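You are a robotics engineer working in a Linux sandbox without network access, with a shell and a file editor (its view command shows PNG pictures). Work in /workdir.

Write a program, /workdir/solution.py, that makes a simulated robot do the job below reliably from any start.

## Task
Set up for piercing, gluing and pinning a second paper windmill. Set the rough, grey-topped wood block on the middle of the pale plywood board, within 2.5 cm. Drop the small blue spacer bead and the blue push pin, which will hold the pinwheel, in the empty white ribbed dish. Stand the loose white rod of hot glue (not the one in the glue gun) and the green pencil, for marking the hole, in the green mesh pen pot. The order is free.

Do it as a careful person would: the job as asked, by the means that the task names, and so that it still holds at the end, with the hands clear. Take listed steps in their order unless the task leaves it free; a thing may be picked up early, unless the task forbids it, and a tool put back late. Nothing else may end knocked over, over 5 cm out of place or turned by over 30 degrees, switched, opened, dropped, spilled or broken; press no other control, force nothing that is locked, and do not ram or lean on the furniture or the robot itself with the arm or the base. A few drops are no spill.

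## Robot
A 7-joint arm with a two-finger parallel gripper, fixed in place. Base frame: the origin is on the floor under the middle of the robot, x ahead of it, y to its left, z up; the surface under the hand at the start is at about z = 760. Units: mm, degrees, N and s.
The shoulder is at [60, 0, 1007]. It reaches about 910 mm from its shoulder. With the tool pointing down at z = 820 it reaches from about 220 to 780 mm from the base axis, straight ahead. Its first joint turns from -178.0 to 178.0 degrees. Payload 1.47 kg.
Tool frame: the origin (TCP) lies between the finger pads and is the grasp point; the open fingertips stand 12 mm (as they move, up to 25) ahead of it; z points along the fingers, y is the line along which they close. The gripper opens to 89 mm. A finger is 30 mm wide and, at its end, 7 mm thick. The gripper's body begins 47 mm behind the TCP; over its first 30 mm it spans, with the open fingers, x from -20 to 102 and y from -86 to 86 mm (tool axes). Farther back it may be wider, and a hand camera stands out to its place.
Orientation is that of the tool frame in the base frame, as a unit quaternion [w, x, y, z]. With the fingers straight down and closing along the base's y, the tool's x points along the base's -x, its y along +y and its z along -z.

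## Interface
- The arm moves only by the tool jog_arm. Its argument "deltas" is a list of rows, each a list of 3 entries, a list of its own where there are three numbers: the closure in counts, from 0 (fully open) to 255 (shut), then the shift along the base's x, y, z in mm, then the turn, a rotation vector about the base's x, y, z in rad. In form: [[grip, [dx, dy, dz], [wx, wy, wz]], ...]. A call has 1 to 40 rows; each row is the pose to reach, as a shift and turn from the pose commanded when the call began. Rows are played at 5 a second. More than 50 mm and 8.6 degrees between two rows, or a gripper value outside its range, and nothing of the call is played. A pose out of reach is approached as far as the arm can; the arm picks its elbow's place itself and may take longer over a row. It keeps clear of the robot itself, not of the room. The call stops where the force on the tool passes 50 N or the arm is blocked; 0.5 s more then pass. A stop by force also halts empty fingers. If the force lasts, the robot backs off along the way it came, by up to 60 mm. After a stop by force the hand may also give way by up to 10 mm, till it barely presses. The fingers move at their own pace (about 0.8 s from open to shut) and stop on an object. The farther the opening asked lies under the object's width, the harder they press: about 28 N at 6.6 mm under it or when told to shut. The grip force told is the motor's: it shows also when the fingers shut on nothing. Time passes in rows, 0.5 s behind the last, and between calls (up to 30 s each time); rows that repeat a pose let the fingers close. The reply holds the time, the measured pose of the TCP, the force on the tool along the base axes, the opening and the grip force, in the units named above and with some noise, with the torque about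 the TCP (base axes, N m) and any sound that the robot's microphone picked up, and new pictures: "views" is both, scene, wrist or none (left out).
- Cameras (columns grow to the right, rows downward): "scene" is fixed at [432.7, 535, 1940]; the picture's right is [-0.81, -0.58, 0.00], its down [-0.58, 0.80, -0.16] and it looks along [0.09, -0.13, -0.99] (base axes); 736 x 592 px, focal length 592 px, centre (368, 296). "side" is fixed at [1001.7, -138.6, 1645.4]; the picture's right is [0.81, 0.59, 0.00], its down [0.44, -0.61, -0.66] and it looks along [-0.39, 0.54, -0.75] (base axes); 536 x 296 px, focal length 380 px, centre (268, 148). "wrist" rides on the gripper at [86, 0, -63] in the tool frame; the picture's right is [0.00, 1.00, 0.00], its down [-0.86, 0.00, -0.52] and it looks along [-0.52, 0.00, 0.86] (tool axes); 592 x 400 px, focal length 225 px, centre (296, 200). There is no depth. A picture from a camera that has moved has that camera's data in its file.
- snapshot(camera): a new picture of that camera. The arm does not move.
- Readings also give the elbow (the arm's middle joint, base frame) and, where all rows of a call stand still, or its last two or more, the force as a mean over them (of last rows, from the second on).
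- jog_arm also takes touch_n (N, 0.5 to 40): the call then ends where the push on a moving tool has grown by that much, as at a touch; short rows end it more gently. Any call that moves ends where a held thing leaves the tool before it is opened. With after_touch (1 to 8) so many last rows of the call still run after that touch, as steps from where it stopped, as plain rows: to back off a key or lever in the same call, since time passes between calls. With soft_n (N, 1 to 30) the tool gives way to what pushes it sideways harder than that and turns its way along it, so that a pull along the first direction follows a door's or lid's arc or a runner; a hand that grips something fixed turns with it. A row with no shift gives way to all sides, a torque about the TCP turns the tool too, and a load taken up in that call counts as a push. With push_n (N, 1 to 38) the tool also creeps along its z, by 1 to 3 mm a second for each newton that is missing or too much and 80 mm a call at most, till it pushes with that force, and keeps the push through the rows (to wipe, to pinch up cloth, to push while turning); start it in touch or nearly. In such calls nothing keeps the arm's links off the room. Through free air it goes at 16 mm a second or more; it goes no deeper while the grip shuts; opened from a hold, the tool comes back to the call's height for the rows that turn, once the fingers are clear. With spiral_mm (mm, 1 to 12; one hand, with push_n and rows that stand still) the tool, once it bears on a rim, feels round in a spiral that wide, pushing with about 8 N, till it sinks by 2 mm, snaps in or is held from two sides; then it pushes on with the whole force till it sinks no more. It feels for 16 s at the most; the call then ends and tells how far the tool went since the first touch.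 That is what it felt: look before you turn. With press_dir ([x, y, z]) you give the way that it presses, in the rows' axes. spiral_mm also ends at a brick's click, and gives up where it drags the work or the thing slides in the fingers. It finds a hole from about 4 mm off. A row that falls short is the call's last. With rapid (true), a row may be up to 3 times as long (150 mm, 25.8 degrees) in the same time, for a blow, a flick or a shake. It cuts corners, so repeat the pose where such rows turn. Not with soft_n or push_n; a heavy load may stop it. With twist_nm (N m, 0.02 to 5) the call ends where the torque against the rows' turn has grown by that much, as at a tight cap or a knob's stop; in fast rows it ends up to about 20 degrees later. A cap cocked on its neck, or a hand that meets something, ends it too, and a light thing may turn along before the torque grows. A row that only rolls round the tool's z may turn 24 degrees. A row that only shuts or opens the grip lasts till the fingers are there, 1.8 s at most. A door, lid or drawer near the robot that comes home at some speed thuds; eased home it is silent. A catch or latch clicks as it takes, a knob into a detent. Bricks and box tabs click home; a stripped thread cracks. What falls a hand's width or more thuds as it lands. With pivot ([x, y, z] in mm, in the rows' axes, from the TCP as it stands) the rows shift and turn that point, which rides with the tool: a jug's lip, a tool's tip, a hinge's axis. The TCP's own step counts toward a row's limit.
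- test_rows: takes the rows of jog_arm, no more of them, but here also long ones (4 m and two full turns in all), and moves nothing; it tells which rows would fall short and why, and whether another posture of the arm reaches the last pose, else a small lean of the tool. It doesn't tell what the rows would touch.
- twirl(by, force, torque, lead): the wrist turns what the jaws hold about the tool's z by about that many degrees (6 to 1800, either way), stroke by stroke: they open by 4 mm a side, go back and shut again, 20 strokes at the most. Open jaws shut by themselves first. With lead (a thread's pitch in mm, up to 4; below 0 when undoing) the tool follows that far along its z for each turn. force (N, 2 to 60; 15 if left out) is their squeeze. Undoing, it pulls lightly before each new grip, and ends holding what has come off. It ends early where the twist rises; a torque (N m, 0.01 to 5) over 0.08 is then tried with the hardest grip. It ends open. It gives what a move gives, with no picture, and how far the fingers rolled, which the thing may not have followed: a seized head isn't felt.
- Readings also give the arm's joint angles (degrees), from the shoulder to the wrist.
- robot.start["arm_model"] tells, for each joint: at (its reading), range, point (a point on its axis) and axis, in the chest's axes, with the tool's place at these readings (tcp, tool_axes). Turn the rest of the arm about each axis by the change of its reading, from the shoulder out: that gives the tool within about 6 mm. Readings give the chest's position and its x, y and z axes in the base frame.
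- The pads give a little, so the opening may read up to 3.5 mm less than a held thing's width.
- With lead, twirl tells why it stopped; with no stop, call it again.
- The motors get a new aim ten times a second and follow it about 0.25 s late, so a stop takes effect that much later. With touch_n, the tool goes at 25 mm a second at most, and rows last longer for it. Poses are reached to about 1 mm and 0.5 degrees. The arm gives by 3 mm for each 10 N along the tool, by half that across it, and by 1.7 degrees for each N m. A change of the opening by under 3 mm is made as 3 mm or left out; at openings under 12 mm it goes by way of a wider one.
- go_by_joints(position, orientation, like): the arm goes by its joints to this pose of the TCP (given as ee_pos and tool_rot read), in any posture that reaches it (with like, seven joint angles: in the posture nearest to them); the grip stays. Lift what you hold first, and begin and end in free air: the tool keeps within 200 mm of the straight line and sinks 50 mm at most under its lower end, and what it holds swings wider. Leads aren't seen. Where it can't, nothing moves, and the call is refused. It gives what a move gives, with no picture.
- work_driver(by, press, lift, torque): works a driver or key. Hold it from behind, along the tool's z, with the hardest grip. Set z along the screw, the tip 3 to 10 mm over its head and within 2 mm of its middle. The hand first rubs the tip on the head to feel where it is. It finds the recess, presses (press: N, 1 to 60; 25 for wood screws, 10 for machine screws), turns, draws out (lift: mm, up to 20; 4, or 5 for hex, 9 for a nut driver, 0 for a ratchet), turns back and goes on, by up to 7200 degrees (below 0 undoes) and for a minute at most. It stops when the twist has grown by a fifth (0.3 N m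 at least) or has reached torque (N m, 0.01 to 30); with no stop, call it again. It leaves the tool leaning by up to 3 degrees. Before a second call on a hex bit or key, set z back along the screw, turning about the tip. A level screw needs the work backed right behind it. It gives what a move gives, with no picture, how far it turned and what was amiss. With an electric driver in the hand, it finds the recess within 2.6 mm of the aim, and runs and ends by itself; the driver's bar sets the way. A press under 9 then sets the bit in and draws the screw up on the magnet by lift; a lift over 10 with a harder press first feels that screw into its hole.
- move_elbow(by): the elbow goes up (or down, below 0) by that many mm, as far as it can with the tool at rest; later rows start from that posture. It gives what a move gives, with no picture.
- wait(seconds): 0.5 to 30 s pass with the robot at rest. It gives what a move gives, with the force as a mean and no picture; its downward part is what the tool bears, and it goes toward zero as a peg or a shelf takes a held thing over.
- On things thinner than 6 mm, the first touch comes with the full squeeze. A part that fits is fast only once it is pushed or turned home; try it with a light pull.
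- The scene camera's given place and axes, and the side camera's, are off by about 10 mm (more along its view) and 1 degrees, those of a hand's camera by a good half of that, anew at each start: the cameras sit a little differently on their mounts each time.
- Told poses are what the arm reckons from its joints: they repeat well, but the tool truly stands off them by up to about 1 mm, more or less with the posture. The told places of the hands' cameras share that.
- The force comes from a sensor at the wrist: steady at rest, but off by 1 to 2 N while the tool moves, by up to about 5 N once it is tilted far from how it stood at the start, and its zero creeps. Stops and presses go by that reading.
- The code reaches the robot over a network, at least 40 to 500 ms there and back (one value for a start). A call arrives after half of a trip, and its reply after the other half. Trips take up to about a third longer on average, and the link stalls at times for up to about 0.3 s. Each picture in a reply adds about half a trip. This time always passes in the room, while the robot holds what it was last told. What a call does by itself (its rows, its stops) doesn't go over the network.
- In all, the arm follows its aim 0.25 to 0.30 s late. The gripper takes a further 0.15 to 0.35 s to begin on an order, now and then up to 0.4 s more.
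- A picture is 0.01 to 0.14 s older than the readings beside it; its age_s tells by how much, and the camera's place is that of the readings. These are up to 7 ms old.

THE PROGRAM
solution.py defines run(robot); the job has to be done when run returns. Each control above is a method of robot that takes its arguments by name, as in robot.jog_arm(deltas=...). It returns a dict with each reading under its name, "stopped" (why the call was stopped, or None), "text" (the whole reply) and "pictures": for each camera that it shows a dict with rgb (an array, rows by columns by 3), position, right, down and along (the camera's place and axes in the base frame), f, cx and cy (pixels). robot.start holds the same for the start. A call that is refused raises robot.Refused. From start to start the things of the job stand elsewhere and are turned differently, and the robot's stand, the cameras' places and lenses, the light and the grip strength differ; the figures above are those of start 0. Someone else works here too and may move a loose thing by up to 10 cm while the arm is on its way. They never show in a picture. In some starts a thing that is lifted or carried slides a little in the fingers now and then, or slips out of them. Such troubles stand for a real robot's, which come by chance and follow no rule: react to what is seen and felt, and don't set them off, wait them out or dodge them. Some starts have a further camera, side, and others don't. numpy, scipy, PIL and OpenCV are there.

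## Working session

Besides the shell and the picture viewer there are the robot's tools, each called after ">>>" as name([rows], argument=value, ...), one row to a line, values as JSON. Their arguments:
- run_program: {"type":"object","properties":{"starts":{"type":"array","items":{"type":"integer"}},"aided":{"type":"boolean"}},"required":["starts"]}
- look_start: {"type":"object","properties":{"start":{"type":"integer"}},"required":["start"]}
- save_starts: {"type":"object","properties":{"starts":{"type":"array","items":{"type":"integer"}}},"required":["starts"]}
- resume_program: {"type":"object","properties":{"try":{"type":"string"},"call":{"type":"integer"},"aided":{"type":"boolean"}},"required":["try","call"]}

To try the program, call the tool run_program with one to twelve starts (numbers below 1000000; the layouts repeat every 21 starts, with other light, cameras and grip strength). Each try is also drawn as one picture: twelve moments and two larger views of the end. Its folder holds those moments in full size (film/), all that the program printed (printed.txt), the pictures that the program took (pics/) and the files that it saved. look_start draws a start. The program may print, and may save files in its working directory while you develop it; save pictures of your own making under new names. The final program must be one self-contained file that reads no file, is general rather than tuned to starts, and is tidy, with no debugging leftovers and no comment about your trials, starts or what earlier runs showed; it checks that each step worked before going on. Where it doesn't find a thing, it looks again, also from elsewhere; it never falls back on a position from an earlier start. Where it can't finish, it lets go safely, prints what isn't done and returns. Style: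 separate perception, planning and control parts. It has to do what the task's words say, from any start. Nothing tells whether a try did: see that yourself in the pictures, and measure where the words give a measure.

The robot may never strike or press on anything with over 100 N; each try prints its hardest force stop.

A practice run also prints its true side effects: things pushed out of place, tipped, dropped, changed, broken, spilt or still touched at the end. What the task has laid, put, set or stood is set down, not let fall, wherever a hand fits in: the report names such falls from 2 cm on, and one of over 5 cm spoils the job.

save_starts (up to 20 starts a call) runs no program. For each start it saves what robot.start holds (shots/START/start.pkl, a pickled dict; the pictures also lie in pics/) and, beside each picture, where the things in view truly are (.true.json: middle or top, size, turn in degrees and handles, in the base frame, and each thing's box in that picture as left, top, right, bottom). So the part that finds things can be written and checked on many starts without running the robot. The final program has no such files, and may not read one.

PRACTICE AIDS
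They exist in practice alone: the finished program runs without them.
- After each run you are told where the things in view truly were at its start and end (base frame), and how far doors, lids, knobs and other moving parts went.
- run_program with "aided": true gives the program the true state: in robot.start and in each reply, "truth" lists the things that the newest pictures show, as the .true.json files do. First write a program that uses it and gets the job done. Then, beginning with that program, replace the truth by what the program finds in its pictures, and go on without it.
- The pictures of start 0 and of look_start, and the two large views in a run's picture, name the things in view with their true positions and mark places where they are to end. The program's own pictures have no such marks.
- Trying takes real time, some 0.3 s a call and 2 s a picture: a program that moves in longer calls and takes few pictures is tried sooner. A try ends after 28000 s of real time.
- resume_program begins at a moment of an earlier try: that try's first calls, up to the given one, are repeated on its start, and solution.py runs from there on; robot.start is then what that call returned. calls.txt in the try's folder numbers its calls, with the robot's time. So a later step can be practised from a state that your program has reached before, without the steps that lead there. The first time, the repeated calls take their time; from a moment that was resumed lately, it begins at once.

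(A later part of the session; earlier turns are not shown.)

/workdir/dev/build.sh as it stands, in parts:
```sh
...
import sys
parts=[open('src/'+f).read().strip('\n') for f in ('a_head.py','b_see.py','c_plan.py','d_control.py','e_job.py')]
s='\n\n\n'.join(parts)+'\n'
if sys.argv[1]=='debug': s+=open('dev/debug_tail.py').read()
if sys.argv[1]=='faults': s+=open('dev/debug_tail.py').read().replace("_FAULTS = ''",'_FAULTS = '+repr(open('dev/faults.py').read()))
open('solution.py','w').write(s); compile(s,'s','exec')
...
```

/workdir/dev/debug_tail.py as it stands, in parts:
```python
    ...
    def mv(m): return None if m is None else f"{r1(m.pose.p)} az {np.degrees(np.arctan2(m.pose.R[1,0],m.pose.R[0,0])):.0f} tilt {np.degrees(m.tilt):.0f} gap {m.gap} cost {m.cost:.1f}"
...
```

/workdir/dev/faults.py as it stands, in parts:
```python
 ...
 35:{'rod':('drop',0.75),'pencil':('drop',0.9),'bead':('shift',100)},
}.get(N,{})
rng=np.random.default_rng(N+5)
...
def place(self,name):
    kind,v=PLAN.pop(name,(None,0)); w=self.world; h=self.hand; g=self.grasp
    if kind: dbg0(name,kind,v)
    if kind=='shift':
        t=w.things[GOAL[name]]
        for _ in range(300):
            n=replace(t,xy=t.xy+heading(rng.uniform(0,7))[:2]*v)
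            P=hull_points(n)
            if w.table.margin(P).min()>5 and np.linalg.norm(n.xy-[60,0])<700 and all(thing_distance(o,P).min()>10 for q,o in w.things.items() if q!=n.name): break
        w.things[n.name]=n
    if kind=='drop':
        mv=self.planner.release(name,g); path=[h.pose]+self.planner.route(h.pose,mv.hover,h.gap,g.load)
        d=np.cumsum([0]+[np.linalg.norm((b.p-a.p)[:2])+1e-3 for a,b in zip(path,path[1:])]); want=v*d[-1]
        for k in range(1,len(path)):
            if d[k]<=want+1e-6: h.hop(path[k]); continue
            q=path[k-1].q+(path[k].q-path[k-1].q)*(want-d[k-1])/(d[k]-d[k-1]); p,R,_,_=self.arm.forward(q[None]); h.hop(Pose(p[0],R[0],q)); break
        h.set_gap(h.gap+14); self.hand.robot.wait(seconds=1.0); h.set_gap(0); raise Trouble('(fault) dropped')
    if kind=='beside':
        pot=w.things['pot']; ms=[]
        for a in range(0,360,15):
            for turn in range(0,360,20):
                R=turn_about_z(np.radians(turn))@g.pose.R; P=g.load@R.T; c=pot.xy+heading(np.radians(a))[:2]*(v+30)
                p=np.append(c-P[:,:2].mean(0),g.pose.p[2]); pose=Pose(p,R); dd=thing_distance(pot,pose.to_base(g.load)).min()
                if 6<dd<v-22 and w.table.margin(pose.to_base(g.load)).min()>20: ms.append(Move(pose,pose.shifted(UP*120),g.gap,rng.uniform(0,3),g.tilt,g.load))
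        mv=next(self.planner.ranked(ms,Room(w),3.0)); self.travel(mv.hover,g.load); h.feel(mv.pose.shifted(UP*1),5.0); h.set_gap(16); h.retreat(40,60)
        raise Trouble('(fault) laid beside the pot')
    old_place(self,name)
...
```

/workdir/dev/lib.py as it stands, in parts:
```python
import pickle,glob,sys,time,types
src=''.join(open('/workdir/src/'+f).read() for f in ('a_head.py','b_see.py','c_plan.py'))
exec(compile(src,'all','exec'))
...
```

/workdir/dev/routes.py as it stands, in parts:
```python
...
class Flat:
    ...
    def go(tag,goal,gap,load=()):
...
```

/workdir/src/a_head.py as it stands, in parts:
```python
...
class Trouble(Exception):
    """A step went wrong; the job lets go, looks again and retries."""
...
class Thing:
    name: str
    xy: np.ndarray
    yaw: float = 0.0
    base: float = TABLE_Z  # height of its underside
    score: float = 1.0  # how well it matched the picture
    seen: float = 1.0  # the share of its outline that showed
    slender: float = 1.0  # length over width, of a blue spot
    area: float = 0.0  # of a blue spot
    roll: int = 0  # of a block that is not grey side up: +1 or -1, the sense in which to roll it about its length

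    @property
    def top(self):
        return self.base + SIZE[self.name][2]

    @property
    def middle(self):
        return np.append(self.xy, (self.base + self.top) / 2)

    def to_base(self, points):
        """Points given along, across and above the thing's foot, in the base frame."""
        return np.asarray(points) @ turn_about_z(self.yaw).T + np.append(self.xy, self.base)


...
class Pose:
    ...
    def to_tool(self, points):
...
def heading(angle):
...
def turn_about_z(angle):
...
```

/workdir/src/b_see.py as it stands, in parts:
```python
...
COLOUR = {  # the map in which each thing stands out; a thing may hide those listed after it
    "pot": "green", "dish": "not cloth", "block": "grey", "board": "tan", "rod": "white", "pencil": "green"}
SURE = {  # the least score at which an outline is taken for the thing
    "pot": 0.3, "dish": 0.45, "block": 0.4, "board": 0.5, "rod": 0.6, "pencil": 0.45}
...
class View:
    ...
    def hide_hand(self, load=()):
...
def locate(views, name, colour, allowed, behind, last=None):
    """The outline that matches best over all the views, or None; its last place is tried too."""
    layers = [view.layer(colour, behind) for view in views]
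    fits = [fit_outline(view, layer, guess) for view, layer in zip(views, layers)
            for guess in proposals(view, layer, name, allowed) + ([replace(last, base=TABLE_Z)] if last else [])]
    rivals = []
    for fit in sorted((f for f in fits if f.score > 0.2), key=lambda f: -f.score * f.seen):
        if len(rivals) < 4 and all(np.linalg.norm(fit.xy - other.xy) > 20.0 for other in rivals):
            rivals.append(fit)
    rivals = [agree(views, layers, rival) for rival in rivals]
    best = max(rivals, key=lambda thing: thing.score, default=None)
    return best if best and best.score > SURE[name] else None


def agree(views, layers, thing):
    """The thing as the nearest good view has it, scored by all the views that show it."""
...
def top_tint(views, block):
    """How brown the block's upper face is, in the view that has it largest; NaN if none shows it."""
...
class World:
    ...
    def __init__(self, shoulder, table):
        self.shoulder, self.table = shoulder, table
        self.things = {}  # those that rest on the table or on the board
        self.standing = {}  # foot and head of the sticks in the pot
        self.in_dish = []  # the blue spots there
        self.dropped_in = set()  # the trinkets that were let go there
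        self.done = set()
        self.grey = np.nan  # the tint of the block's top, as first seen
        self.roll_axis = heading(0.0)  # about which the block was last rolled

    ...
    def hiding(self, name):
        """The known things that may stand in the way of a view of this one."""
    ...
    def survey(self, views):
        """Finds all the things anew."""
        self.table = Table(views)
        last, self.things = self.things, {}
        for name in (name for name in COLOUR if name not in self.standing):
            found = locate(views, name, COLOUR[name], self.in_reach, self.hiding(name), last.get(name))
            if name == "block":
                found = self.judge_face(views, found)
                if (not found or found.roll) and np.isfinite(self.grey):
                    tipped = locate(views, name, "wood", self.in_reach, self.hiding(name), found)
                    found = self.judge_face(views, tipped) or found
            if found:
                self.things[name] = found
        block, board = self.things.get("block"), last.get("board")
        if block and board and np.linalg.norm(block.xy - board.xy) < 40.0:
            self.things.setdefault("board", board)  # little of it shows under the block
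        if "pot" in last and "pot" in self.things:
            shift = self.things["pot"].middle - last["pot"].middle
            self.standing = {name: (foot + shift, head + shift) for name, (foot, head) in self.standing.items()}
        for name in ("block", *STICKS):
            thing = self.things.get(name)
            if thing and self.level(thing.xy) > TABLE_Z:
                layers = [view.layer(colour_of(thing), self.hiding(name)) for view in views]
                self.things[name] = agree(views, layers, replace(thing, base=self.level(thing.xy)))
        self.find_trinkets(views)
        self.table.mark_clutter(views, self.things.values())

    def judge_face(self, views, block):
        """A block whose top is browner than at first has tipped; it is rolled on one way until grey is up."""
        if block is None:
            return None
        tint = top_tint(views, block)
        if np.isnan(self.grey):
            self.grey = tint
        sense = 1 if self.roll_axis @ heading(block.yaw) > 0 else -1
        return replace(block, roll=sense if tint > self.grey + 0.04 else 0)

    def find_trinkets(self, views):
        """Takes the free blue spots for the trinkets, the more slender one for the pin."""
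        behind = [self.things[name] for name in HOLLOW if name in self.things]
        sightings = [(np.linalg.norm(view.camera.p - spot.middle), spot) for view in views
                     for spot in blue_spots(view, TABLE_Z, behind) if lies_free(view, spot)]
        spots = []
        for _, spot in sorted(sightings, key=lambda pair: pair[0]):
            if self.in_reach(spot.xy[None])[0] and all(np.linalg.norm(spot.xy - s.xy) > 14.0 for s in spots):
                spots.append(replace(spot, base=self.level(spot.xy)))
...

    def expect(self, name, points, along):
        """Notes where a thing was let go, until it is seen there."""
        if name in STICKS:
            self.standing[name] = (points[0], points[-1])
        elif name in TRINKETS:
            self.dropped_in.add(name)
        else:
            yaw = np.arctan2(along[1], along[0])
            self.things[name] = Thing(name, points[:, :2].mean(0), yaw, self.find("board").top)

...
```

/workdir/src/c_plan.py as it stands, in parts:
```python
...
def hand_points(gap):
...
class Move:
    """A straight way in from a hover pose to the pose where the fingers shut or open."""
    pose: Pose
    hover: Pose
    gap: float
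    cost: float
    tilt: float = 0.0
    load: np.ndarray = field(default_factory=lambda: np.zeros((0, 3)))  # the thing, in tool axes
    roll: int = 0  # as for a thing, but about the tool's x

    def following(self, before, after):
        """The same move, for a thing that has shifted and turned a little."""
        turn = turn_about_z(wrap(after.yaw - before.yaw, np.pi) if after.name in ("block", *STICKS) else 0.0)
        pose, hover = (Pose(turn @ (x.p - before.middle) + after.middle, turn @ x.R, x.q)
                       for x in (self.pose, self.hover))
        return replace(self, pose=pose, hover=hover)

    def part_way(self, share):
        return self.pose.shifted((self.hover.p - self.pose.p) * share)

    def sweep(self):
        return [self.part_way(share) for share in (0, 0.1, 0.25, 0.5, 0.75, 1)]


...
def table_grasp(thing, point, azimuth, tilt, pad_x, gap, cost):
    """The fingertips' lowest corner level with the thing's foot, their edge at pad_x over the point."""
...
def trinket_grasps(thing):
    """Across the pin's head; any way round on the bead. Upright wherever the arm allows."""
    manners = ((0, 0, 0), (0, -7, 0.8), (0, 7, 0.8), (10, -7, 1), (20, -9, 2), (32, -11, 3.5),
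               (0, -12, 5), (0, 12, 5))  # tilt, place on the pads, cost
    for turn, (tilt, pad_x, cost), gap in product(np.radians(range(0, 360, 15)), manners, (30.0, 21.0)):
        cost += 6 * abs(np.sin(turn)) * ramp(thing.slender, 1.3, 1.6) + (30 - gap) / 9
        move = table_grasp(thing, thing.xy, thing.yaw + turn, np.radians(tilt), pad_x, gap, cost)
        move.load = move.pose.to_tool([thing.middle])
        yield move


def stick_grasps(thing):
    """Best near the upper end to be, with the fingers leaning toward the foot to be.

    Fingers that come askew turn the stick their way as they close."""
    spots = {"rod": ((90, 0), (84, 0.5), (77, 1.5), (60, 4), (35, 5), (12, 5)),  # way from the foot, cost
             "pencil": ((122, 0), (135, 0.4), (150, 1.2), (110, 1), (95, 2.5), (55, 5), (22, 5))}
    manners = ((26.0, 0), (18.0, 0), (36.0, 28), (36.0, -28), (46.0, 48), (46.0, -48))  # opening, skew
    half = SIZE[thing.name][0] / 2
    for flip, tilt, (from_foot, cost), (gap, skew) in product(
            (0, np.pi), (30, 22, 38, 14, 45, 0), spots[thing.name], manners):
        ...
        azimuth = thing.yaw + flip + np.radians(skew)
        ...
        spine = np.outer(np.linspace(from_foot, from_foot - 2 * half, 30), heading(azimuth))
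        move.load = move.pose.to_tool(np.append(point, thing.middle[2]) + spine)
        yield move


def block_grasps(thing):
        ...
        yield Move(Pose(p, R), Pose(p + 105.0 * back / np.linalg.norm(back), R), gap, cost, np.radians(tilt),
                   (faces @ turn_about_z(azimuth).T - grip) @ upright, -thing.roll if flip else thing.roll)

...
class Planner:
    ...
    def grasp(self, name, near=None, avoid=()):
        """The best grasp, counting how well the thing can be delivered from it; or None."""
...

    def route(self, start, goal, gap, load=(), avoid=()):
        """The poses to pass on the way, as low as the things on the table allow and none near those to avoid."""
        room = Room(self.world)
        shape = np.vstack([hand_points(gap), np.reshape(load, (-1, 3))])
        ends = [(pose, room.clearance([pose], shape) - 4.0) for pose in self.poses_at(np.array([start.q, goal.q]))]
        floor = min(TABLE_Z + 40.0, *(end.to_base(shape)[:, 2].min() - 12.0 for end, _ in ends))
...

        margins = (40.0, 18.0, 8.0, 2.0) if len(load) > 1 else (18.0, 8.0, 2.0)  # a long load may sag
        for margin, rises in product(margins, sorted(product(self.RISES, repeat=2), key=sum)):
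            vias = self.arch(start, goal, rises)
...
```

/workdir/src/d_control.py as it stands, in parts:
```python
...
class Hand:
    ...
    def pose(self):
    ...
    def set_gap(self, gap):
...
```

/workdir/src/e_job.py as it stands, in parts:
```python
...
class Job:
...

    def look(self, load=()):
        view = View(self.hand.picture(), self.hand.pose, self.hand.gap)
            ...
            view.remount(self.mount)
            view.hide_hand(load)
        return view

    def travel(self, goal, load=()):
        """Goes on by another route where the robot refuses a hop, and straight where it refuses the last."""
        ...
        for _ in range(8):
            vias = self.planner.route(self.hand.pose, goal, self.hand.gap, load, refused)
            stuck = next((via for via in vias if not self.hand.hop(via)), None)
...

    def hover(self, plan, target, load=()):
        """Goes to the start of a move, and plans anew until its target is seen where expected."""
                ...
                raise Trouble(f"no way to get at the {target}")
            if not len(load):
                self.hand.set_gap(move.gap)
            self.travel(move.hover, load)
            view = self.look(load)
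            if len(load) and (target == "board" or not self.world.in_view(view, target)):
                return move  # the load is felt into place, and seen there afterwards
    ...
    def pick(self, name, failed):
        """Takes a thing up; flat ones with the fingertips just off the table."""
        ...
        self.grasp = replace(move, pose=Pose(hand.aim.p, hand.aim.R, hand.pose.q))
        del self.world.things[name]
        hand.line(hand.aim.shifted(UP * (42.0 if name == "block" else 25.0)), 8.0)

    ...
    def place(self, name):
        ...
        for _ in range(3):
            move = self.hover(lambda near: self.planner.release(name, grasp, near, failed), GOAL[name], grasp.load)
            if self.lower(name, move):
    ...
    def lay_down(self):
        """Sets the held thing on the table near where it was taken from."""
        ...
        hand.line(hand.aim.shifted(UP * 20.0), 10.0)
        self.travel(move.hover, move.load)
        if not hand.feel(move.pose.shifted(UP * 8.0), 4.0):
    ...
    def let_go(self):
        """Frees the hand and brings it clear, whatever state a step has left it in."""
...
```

```bash
cd /workdir; cp -r src src_v15; python3 - <<'P'
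import re
def sub(f,a,b,n=1):
    s=open('src/'+f).read(); assert s.count(a)>=1,(f,a); 
    if n==1: assert s.count(a)==1,(f,a,s.count(a))
    open('src/'+f,'w').write(s.replace(a,b))
sub('b_see.py','''    """The outline that matches best over all the views, or None; its last place is tried too."""''',
 '''    """The outlines that match well over all the views, best first; its last place is tried too."""''')
sub('b_see.py','''    rivals = [agree(views, layers, rival) for rival in rivals]
    best = max(rivals, key=lambda thing: thing.score, default=None)
    return best if best and best.score > SURE[name] else None
''','''    rivals = [agree(views, layers, rival) for rival in rivals]
    return sorted((rival for rival in rivals if rival.score > SURE[name]), key=lambda rival: -rival.score)
''')
sub('b_see.py','''            found = locate(views, name, COLOUR[name], self.in_reach, self.hiding(name), last.get(name))
            if name == "block":
                found = self.judge_face(views, found)
                if (not found or found.roll) and np.isfinite(self.grey):
                    tipped = locate(views, name, "wood", self.in_reach, self.hiding(name), found)
                    found = self.judge_face(views, tipped) or found
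            if found:
                self.things[name] = found
''','''            found = locate(views, name, COLOUR[name], self.in_reach, self.hiding(name), last.get(name))
            if name == "block":
                found = self.tipped_or_upright(views, found)
            if found:
                self.things[name] = found[0]
''')
sub('b_see.py','''    def judge_face(self, views, block):
        """A block whose top is browner than at first has tipped; it is rolled on one way until grey is up."""
        if block is None:
            return None
        tint = top_tint(views, block)
        if np.isnan(self.grey):
            self.grey = tint
        sense = 1 if self.roll_axis @ heading(block.yaw) > 0 else -1
        return replace(block, roll=sense if tint > self.grey + 0.04 else 0)
''','''    def judge_face(self, views, block):
        """A block whose top is a shade browner than at first has tipped; it is rolled on one way until grey is up."""
        tint = top_tint(views, block)
        if np.isnan(self.grey):
            self.grey = tint
        sense = 1 if self.roll_axis @ heading(block.yaw) > 0 else -1
        return replace(block, roll=sense if 0.04 < tint - self.grey < 0.15 else 0)

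    def tipped_or_upright(self, views, greys):
        """The likely blocks, best first. Unless a grey top shows clearly, a tipped block is looked for."""
        seen_before = np.isfinite(self.grey)
        greys = [self.judge_face(views, block) for block in greys]
        if not seen_before or (greys and greys[0].score > 0.65 and not greys[0].roll):
            return greys
        woods = locate(views, "block", "wood", self.in_reach, self.hiding("block"), next(iter(greys), None))
        woods = [self.judge_face(views, block) for block in woods]
        return [block for block in woods + greys if block.roll] + greys
''')
# sag
sub('c_plan.py','''    roll: int = 0  # as for a thing, but about the tool's x
''','''    roll: int = 0  # as for a thing, but about the tool's x
    sag: float = 0.0  # how far the load may slide or droop in the fingers on its way
''')
sub('c_plan.py','''        move.load = move.pose.to_tool(np.append(point, thing.middle[2]) + spine)
        yield move
''','''        yield replace(move, load=move.pose.to_tool(np.append(point, thing.middle[2]) + spine), sag=22.0)
''')
sub('c_plan.py','''        move = table_grasp(thing, thing.xy, thing.yaw + turn, np.radians(tilt), pad_x, gap, cost)
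        move.load = move.pose.to_tool([thing.middle])
        yield move
''','''        move = table_grasp(thing, thing.xy, thing.yaw + turn, np.radians(tilt), pad_x, gap, cost)
        yield replace(move, load=move.pose.to_tool([thing.middle]))
''')
sub('c_plan.py','''(faces @ turn_about_z(azimuth).T - grip) @ upright, -thing.roll if flip else thing.roll)''',
'''(faces @ turn_about_z(azimuth).T - grip) @ upright, -thing.roll if flip else thing.roll, sag=6.0)''')
sub('c_plan.py','''    def route(self, start, goal, gap, load=(), avoid=()):''','''    def route(self, start, goal, gap, held=None, avoid=()):''')
sub('c_plan.py','''        shape = np.vstack([hand_points(gap), np.reshape(load, (-1, 3))])
''','''        shape = np.vstack([hand_points(gap), held.load]) if held else hand_points(gap)
''')
sub('c_plan.py','''        margins = (40.0, 18.0, 8.0, 2.0) if len(load) > 1 else (18.0, 8.0, 2.0)  # a long load may sag
''','''        margins = sorted({18.0 + (held.sag if held else 0.0), 18.0, 8.0, 2.0}, reverse=True)
''')
sub('e_job.py','''    def look(self, load=()):''','''    def look(self, held=None):''')
sub('e_job.py','''            view.hide_hand(load)
        return view''','''            view.hide_hand(held.load if held else ())
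        return view''')
sub('e_job.py','''    def travel(self, goal, load=()):''','''    def travel(self, goal, held=None):''')
sub('e_job.py','''self.hand.gap, load, refused)''','''self.hand.gap, held, refused)''')
sub('e_job.py','''    def hover(self, plan, target, load=()):''','''    def hover(self, plan, target, held=None):''')
sub('e_job.py','''            if not len(load):
                self.hand.set_gap(move.gap)
            self.travel(move.hover, load)
            view = self.look(load)
            if len(load) and (''','''            if not held:
                self.hand.set_gap(move.gap)
            self.travel(move.hover, held)
            view = self.look(held)
            if held and (''')
sub('e_job.py','''GOAL[name], grasp.load)''','''GOAL[name], grasp)''')
sub('e_job.py','''        self.travel(move.hover, move.load)''','''        self.travel(move.hover, self.grasp)''')
P
awk 'length>120{print FILENAME": "FNR}' src/*.py; cat dev/debug_tail.py; cat dev/probe_tail.py; cat dev/routes.py; cat dev/lib.py
```

```text
# ---- debug wrapper (development only) ----
import pickle, time, sys, traceback, builtins
_NAMES={'rough wood block':'block','plywood base board':'board','paint dish':'dish','pen pot':'pot','hot glue refill':'rod','pencil':'pencil','spacer bead':'bead','push pin':'pin'}
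_plain_run = run
_FAULTS = ''
def run(robot):
    F=open('dbg.txt','w',buffering=1); log=[]; S=dict(job=None,truth={},held=None)
    def dbg(*a): F.write('%6.1f '%S['job'].hand.reading['clock']+' '.join(map(str,a))+'\n')
    def pr(*a): builtins.print(*a); dbg('PRINT',*a)
    globals()['print']=pr
    def r1(x): return np.round(x,1).tolist()
    def picture(self):
        r=robot.snapshot(camera='wrist'); tag=' '.join(f.name for f in traceback.extract_stack()[:-2] if f.name in('sweep','calibrate','inspect','pick','place','hover','review'))+' '+str(S.get('name'))
        log.append(dict(tag=tag,cam='wrist',pic=r['pictures']['wrist'],reading={k:v for k,v in self.reading.items() if k not in('pictures','truth')},truth=r.get('truth',[]),mount=S['job'].mount,world=pickle.dumps({k:{n:(vars(t) if hasattr(t,'xy') else t) for n,t in getattr(S['job'].world,k).items()} for k in('things','standing')})))
        for t in r.get('truth',[]):
            n=_NAMES.get(t['name'])
            if not n or np.hypot(t['centre'][0]-60,t['centre'][1])>900: continue
            old=S['truth'].get(n)
            if old and n!=S['held'] and np.linalg.norm(np.array(t['centre'])-old['centre'])>3: dbg('  MOVED',n,old['centre'],t['centre'],'tilt',t.get('tilt'))
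            S['truth'][n]=t
            if n==S['held'] and self.holding: dbg('  inhand',n,r1(self.pose.to_tool(t['centre'])-S['job'].grasp.load.mean(0)),'tilt',t.get('tilt'),'gap',self.gap)
        return r['pictures']['wrist']
    Hand.picture=picture
    def wrap_(cls,fn,after):
        old=getattr(cls,fn)
        def new(self,*a,**k):
            t=time.process_time(); r=old(self,*a,**k); after(self,a,r,time.process_time()-t); return r
        setattr(cls,fn,new)
    def err(n,t):
        T=S['truth'].get(n); return f"{n}:{t.score:.2f}/{t.seen:.1f}"+(f"/{np.linalg.norm(t.xy-T['centre'][:2]):.0f}" if T else '')
    def mv(m): return None if m is None else f"{r1(m.pose.p)} az {np.degrees(np.arctan2(m.pose.R[1,0],m.pose.R[0,0])):.0f} tilt {np.degrees(m.tilt):.0f} gap {m.gap} cost {m.cost:.1f}"
    wrap_(World,'survey',lambda w,a,r,t:dbg('survey#%d'%(len(log)-1),len(a[0]),*[err(n,x) for n,x in w.things.items()],'%.0fs'%t))
    wrap_(World,'refresh',lambda w,a,r,t:dbg('  refresh#%d'%(len(log)-1),err(a[1],r)))
    def insp(w,a,r,t):
        dbg('inspect#%d'%(len(log)-1),a[1],sorted(w.done),[(round(s.area),round(float(s.slender),1)) for s in w.in_dish] if a[1]=='dish' else '',
            [(n,r1((f+h)/2-S['truth'][n]['centre']) if n in S['truth'] else '', round(np.degrees(np.arccos((h-f)[2]/np.linalg.norm(h-f)))),S['truth'].get(n,{}).get('tilt')) for n,(f,h) in w.standing.items()] if a[1]=='pot' else '',
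            r1(np.array(S['truth']['block']['centre'])-S['truth']['board']['centre']) if a[1]=='board' and 'block' in S['truth'] else '')
        S['held']=None
    wrap_(World,'inspect',insp)
    wrap_(Planner,'grasp',lambda p,a,r,t:(S.update(name=a[0]),dbg('GRASP',a[0],mv(r),'%.1fs'%t)))
    wrap_(Job,'hover',lambda j,a,r,t:dbg('  hover',a[1],mv(r)))
    wrap_(Job,'pick',lambda j,a,r,t:(S.update(held=a[0]),dbg('  picked gap',j.hand.gap,'z',r1(j.grasp.pose.p[2]))))
    wrap_(Job,'lower',lambda j,a,r,t:dbg('  lowered',r,r1(j.hand.pose.p-a[1].pose.p),j.hand.reading['ft_force'],'gap',j.hand.gap))
    wrap_(Job,'let_go',lambda j,a,r,t:S.update(held=None))
    wrap_(Hand,'note',lambda h,a,r,t:dbg('  STOP',a[0]['stopped'][:70],r1(h.pose.p)) if a[0]['stopped'] and 'touch' not in a[0]['stopped'] else None)
    wrap_(Hand,'hop',lambda h,a,r,t:None if r else dbg('  STOP refused',r1(a[0].p),r1(np.degrees(a[0].q)),'from',h.reading['joint angles']))
    exec(_FAULTS,{**globals(),'S':S,'dbg':dbg,'robot':robot})
    init=Job.__init__
    def new_init(self,robot): init(self,robot); S['job']=self
    Job.__init__=new_init
    try: _plain_run(robot)
    except Exception: pr(traceback.format_exc())
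    pickle.dump(log,open('log.pkl','wb'))

def run(robot):
    import pickle
    job = Job(robot) if 'arm_model' in robot.start and 'scene' in robot.start.get('pictures',{}) else None
    if job is None:
        st = pickle.load(open('/workdir/shots/2/start.pkl','rb')); keep=robot.start
        class R: start=st
        job = Job(R); job.hand = Hand(robot)
    job.hand.closure=0
    job.survey(['block','board']); log=[]
    def pic(tag):
        r=robot.snapshot(camera='wrist'); T=[t for t in r['truth'] if 'rough' in t['name']]
        log.append(dict(tag=tag,cam='wrist',pic=r['pictures']['wrist'],reading={k:v for k,v in job.hand.reading.items() if k not in('pictures','truth')},truth=r['truth'],mount=job.mount)); print(tag,T)
    way=None
    for k in range(4):
        b=job.world.things['block']
        job.travel(job.planner.outlook(b.xy,300.)); job.hand.set_gap(FULL_GAP); pic(f'top{k}')
        for side in (1,-1):
            for tilt in (65,55,45):
                R = tool_axes(b.yaw + side*np.pi/2, np.radians(tilt))
                pose = Pose(b.middle - R @ np.array([-0.52,0,0.86])*280 - R@CAMERA_PLACE, R)
                if job.arm.solve([pose])[0] < 3:
                    job.travel(pose); pic(f'side{k} {side} {tilt}'); break
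        b=job.world.things['block']
        b.roll = 1 if way is None else int(np.sign(way@heading(b.yaw)))
        old=Hand.note
        def note(h,r,g):
            if h.closure==255: print('   ',r['clock'],r['ee_pos'],r['finger_gap'],r['grasp_force'],r['ft_force'],r['stopped'])
            return old(h,r,g)
        if k==0: Hand.note=note
        try: job.pick('block',[])
        except Trouble as t: print(t); pic('lost'); break
        Hand.note=old if k==0 else Hand.note
        pass; print('gap',job.hand.gap,job.grasp.pose.p,job.grasp.roll)
        roll=job.grasp.roll
        job.lay_down(); print('laid',job.hand.pose.p,job.hand.reading['ft_force'],np.degrees(job.hand.pose.q)); pic(f'edge{k}')
        way=job.hand.pose.R@[np.cos(job.grasp.tilt),0,np.sin(job.grasp.tilt)]*roll
        job.hand.holding=None; job.let_go()
        job.survey(['block']); print(job.world.things.get('block'))
    pickle.dump(log,open('log.pkl','wb'))
# offline: all legs of the job for true (and perturbed) layouts; reports hop sizes, rises, margins, time
from lib import *
from multiprocessing import Pool
class Flat:
    def distance(s,p): return np.full(len(p),999.)
    def margin(s,p): return np.full(len(p),999.)
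def layout(s):
    T={}
    for k in (s,s+21):
        if k<40:
            for e in shot(k).values(): T.update(truths(e))
    return T
def job(a):
    s,seed=a; rng=np.random.default_rng(seed); st=shot(s)['wrist']['reading']; arm=Arm(st); T=layout(s); out=[]
    w=World(arm.shoulder,Flat()); pl=Planner(arm,w); w.things=dict(T)
    b=0 if s==8 else np.pi/4; edge=min(t.xy@heading(b)[:2] for t in T.values())-10
    if seed>=100:
        for m in list(T):
            for k in range(200):
                t=replace(T[m],xy=T[m].xy+heading(rng.uniform(0,7))[:2]*rng.uniform(0,70),yaw=T[m].yaw+rng.uniform(-.4,.4))
                L,W,_=SIZE[m]; P=hull_points(t) if m in HOLLOW else t.to_base(box_points((-L/2,L/2),(-W/2,W/2),(0,1),5))
                if t.xy@heading(b)[:2]>edge and all(thing_distance(o,P).min()>10 for q,o in w.things.items() if q!=m): w.things[m]=t; break
    cur=rpose(st); cur.q=np.radians(st['joint angles'])
    def at(p,like):
        p=Pose(p.p,p.R); arm.follow([p],np.array([like])); return p
    def go(tag,goal,gap,load=()):
        nonlocal cur
        t=time.process_time()
        try: path=pl.route(cur,goal,gap,load)+[goal]
        except Trouble as e: out.append((s,seed,tag,'FAIL')); cur=goal; return
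        t=time.process_time()-t
        P=[cur]+path; q=np.vstack([np.linspace(a.q,b.q,9) for a,b in zip(P,P[1:])]); poses=pl.poses_at(q)
        shape=np.vstack([hand_points(gap),np.reshape(load,(-1,3))]); room=Room(w)
        out.append((s,seed,tag,len(path),round(max(np.degrees(np.abs(b.q-a.q)).max() for a,b in zip(P,P[1:]))),round(max(p.p[2] for p in poses)-max(cur.p[2],goal.p[2])),
            round(room.clearance(poses,shape)),round(room.clearance([cur,goal],shape)),round(t,1),round(max(np.degrees(np.arccos(np.clip(-p.R[2,2],-1,1))) for p in poses)-max(np.degrees(np.arccos(np.clip(-p.R[2,2],-1,1))) for p in (cur,goal)))))
        cur=goal
    for be in (b-0.8,b,b+0.8): go('sweep',pl.outlook(arm.shoulder[:2]+heading(be)[:2]*450,470),88.8)
    for n in GOAL:
        if n not in T: continue
        g=pl.grasp(n)
        if g is None: out.append((s,seed,n,'NOGRASP')); continue
        go('to '+n,g.hover,g.gap); del w.things[n]
        cur=at(g.pose.shifted(UP*(42 if n=='block' else 25)),g.pose.q)
        r=pl.release(n,g)
        if r is None: out.append((s,seed,n,'NORELEASE')); continue
        go('carry '+n,r.hover,48. if n=='block' else 8.,g.load)
        w.expect(n,r.pose.to_base(g.load),r.pose.R[:,0])
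        cur=at(r.pose.shifted(-r.pose.R[:,2]*45+UP*(70 if n=='pencil' else 30)),r.pose.q)
        go('look '+n,pl.outlook(w.things[GOAL[n]].xy,{"dish":230.,"board":300.,"pot":330.}[GOAL[n]]),r.gap)
    return out
if __name__=='__main__':
    R=sum(Pool(2).map(job,[(s,s+100*k) for s in range(21) for k in range(int(sys.argv[1]),int(sys.argv[2]))],1),[])
    print('bad',[r for r in R if len(r)==4]); R=[r for r in R if len(r)>4]
    for j,n,sg in ((4,'hop deg',-1),(5,'rise',-1),(6,'clear',1),(8,'time',-1),(9,'extra tilt',-1)):
        print(n,np.percentile([r[j] for r in R],[0,10,50,90,100]),sorted(R,key=lambda r:sg*r[j])[:4])
import pickle,glob,sys,time,types
src=''.join(open('/workdir/src/'+f).read() for f in ('a_head.py','b_see.py','c_plan.py'))
exec(compile(src,'all','exec'))
NAMES={'rough wood block':'block','plywood base board':'board','paint dish':'dish','pen pot':'pot','hot glue refill':'rod','pencil':'pencil','spacer bead':'bead','push pin':'pin'}
def rpose(r):
    w,x,y,z=r['tool_rot']; return Pose(np.array(r['ee_pos'],float),Rotation.from_quat([x,y,z,w]).as_matrix())
def truths(e):
    T={}
    for t in e['truth']:
        n=NAMES.get(t['name'])
        if not n or np.hypot(t['centre'][0]-60,t['centre'][1])>900: continue
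        base=t['foot_top_z'][0]; flat=t['foot_top_z'][1]-base<SIZE[n][2]+6
        if flat and base<771: T[n]=Thing(n,np.array(t['centre'][:2]),np.radians(t['yaw']+(90 if n in('rod','pin') else 0)),760. if base<763 else base)
    return T
def rawview(e):
    return View(e['pic'],rpose(e['reading']),e['reading']['finger_gap'])
def mkview(e,err=None):
    v=rawview(e)
    if err is not None: v.remount(err)
    if e['cam']=='wrist': v.hide_hand()
    return v
def shot(s):
    import json
    st=pickle.load(open(f'/workdir/shots/{s}/start.pkl','rb')); out={}
    for cam in st['pictures']:
        j=json.load(open(glob.glob(f'/workdir/shots/{s}/pics/*{cam}.true.json')[0])); j=j if isinstance(j,list) else j.get('things',j)
        out[cam]=dict(tag='start',cam=cam,pic=st['pictures'][cam],reading=st,truth=j)
    return out
```

```bash
cd /workdir; python3 - <<'P'
def sub(f,a,b):
    s=open(f).read(); assert s.count(a)==1,(f,a,s.count(a))
    open(f,'w').write(s.replace(a,b))
sub('src/b_see.py','''        tint = top_tint(views, block)
        if np.isnan(self.grey):
            self.grey = tint
        sense = 1 if self.roll_axis @ heading(block.yaw) > 0 else -1
        return replace(block, roll=sense if 0.04 < tint - self.grey < 0.15 else 0)
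''','''        tint = top_tint(views, block)
        sense = 1 if self.roll_axis @ heading(block.yaw) > 0 else -1
        return replace(block, tint=tint, roll=sense if 0.04 < tint - self.grey < 0.15 else 0)
''')
sub('src/b_see.py','''        seen_before = np.isfinite(self.grey)
        greys = [self.judge_face(views, block) for block in greys]
        if not seen_before or (''','''        greys = [self.judge_face(views, block) for block in greys]
        if np.isnan(self.grey) or (''')
sub('src/b_see.py','''  # the tint of the block's top, as first seen''','''  # the tint of the block's top before it was first lifted''')
sub('src/b_see.py','''    def expect(self, name, points, along):''','''    def take(self, name):
        """Notes that a thing is in the hand."""
        thing = self.things.pop(name)
        if np.isnan(self.grey):
            self.grey = thing.tint

    def expect(self, name, points, along):''')
sub('src/a_head.py','''    roll: int = 0  # of a block''','''    tint: float = np.nan  # how brown the block's upper face looks
    roll: int = 0  # of a block''')
sub('src/e_job.py','''        del self.world.things[name]
''','''        self.world.take(name)
''')
sub('dev/routes.py','''def go(tag,goal,gap,load=()):
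        nonlocal cur''','''def go(tag,goal,gap,held=None):
        nonlocal cur
        load=held.load if held else ()''')
sub('dev/routes.py','pl.route(cur,goal,gap,load)','pl.route(cur,goal,gap,held)')
sub('dev/routes.py',"else 8.,g.load)","else 8.,g)")
sub('dev/faults.py',"self.planner.route(h.pose,mv.hover,h.gap,g.load)","self.planner.route(h.pose,mv.hover,h.gap,g)+[mv.hover]")
sub('dev/faults.py',"self.travel(mv.hover,g.load)","self.travel(mv.hover,g)")
sub('dev/faults.py',"}.get(N,{})","}.get(N,{'block':('tip',1 if N%2 else -1)} if 72<=N<100 else {})")
sub('dev/faults.py',"    if kind=='beside':","""    if kind=='tip':
        self.grasp=replace(g,roll=0); self.lay_down(); h.holding=None; self.let_go(); self.survey(['block','board'])
        w.things['block']=replace(w.things['block'],roll=v); self.pick('block',[]); self.let_go(); w.roll_axis=heading(rng.uniform(0,7))
        raise Trouble('(fault) tipped')
    if kind=='beside':""")
P
awk 'length>120{print FILENAME": "FNR}' src/*.py; dev/build.sh faults; cd dev; time python3 routes.py 0 1
```

```text
bad []
hop deg [11. 23. 33. 43. 63.] [(3, 3, 'to block', 3, 63, 3, 60, 60, 0.0, 0), (7, 7, 'to block', 3, 58, 0, 60, 60, 0.0, 0), (9, 9, 'carry rod', 4, 54, 98, 43, 43, 0.1, 1), (16, 16, 'carry pencil', 6, 54, 55, 33, 33, 0.1, 13)]
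rise [ 0.  0.  0. 25. 99.] [(5, 5, 'carry pencil', 3, 39, 99, 33, 33, 0.1, 0), (7, 7, 'carry pencil', 8, 41, 99, 33, 33, 0.2, 1), (8, 8, 'carry pencil', 4, 31, 99, 33, 33, 0.1, 0), (15, 15, 'carry pencil', 3, 36, 99, 33, 33, 0.1, 0)]
clear [13. 30. 54. 60. 60.] [(9, 9, 'carry bead', 4, 43, 28, 13, 14, 0.1, 0), (13, 13, 'carry pencil', 5, 43, 25, 15, 15, 0.1, 0), (0, 0, 'carry bead', 3, 28, 25, 17, 17, 0.0, 0), (1, 1, 'carry bead', 3, 28, 25, 17, 17, 0.0, 0)]
time [0.   0.   0.   0.04 0.2 ] [(7, 7, 'carry pencil', 8, 41, 99, 33, 33, 0.2, 1), (12, 12, 'carry pencil', 4, 41, 53, 33, 33, 0.2, 0), (0, 0, 'carry rod', 5, 40, 25, 42, 43, 0.1, 0), (0, 0, 'carry pencil', 4, 41, 55, 24, 24, 0.1, 0)]
extra tilt [ 0.  0.  0.  0. 13.] [(16, 16, 'carry pencil', 6, 54, 55, 33, 33, 0.1, 13), (3, 3, 'carry pencil', 5, 51, 54, 33, 33, 0.1, 8), (6, 6, 'carry rod', 5, 41, 25, 38, 38, 0.0, 1), (6, 6, 'carry pencil', 6, 40, 55, 33, 33, 0.1, 1)]
real	1m40.646s
user	3m7.318s
sys	0m0.381s
```

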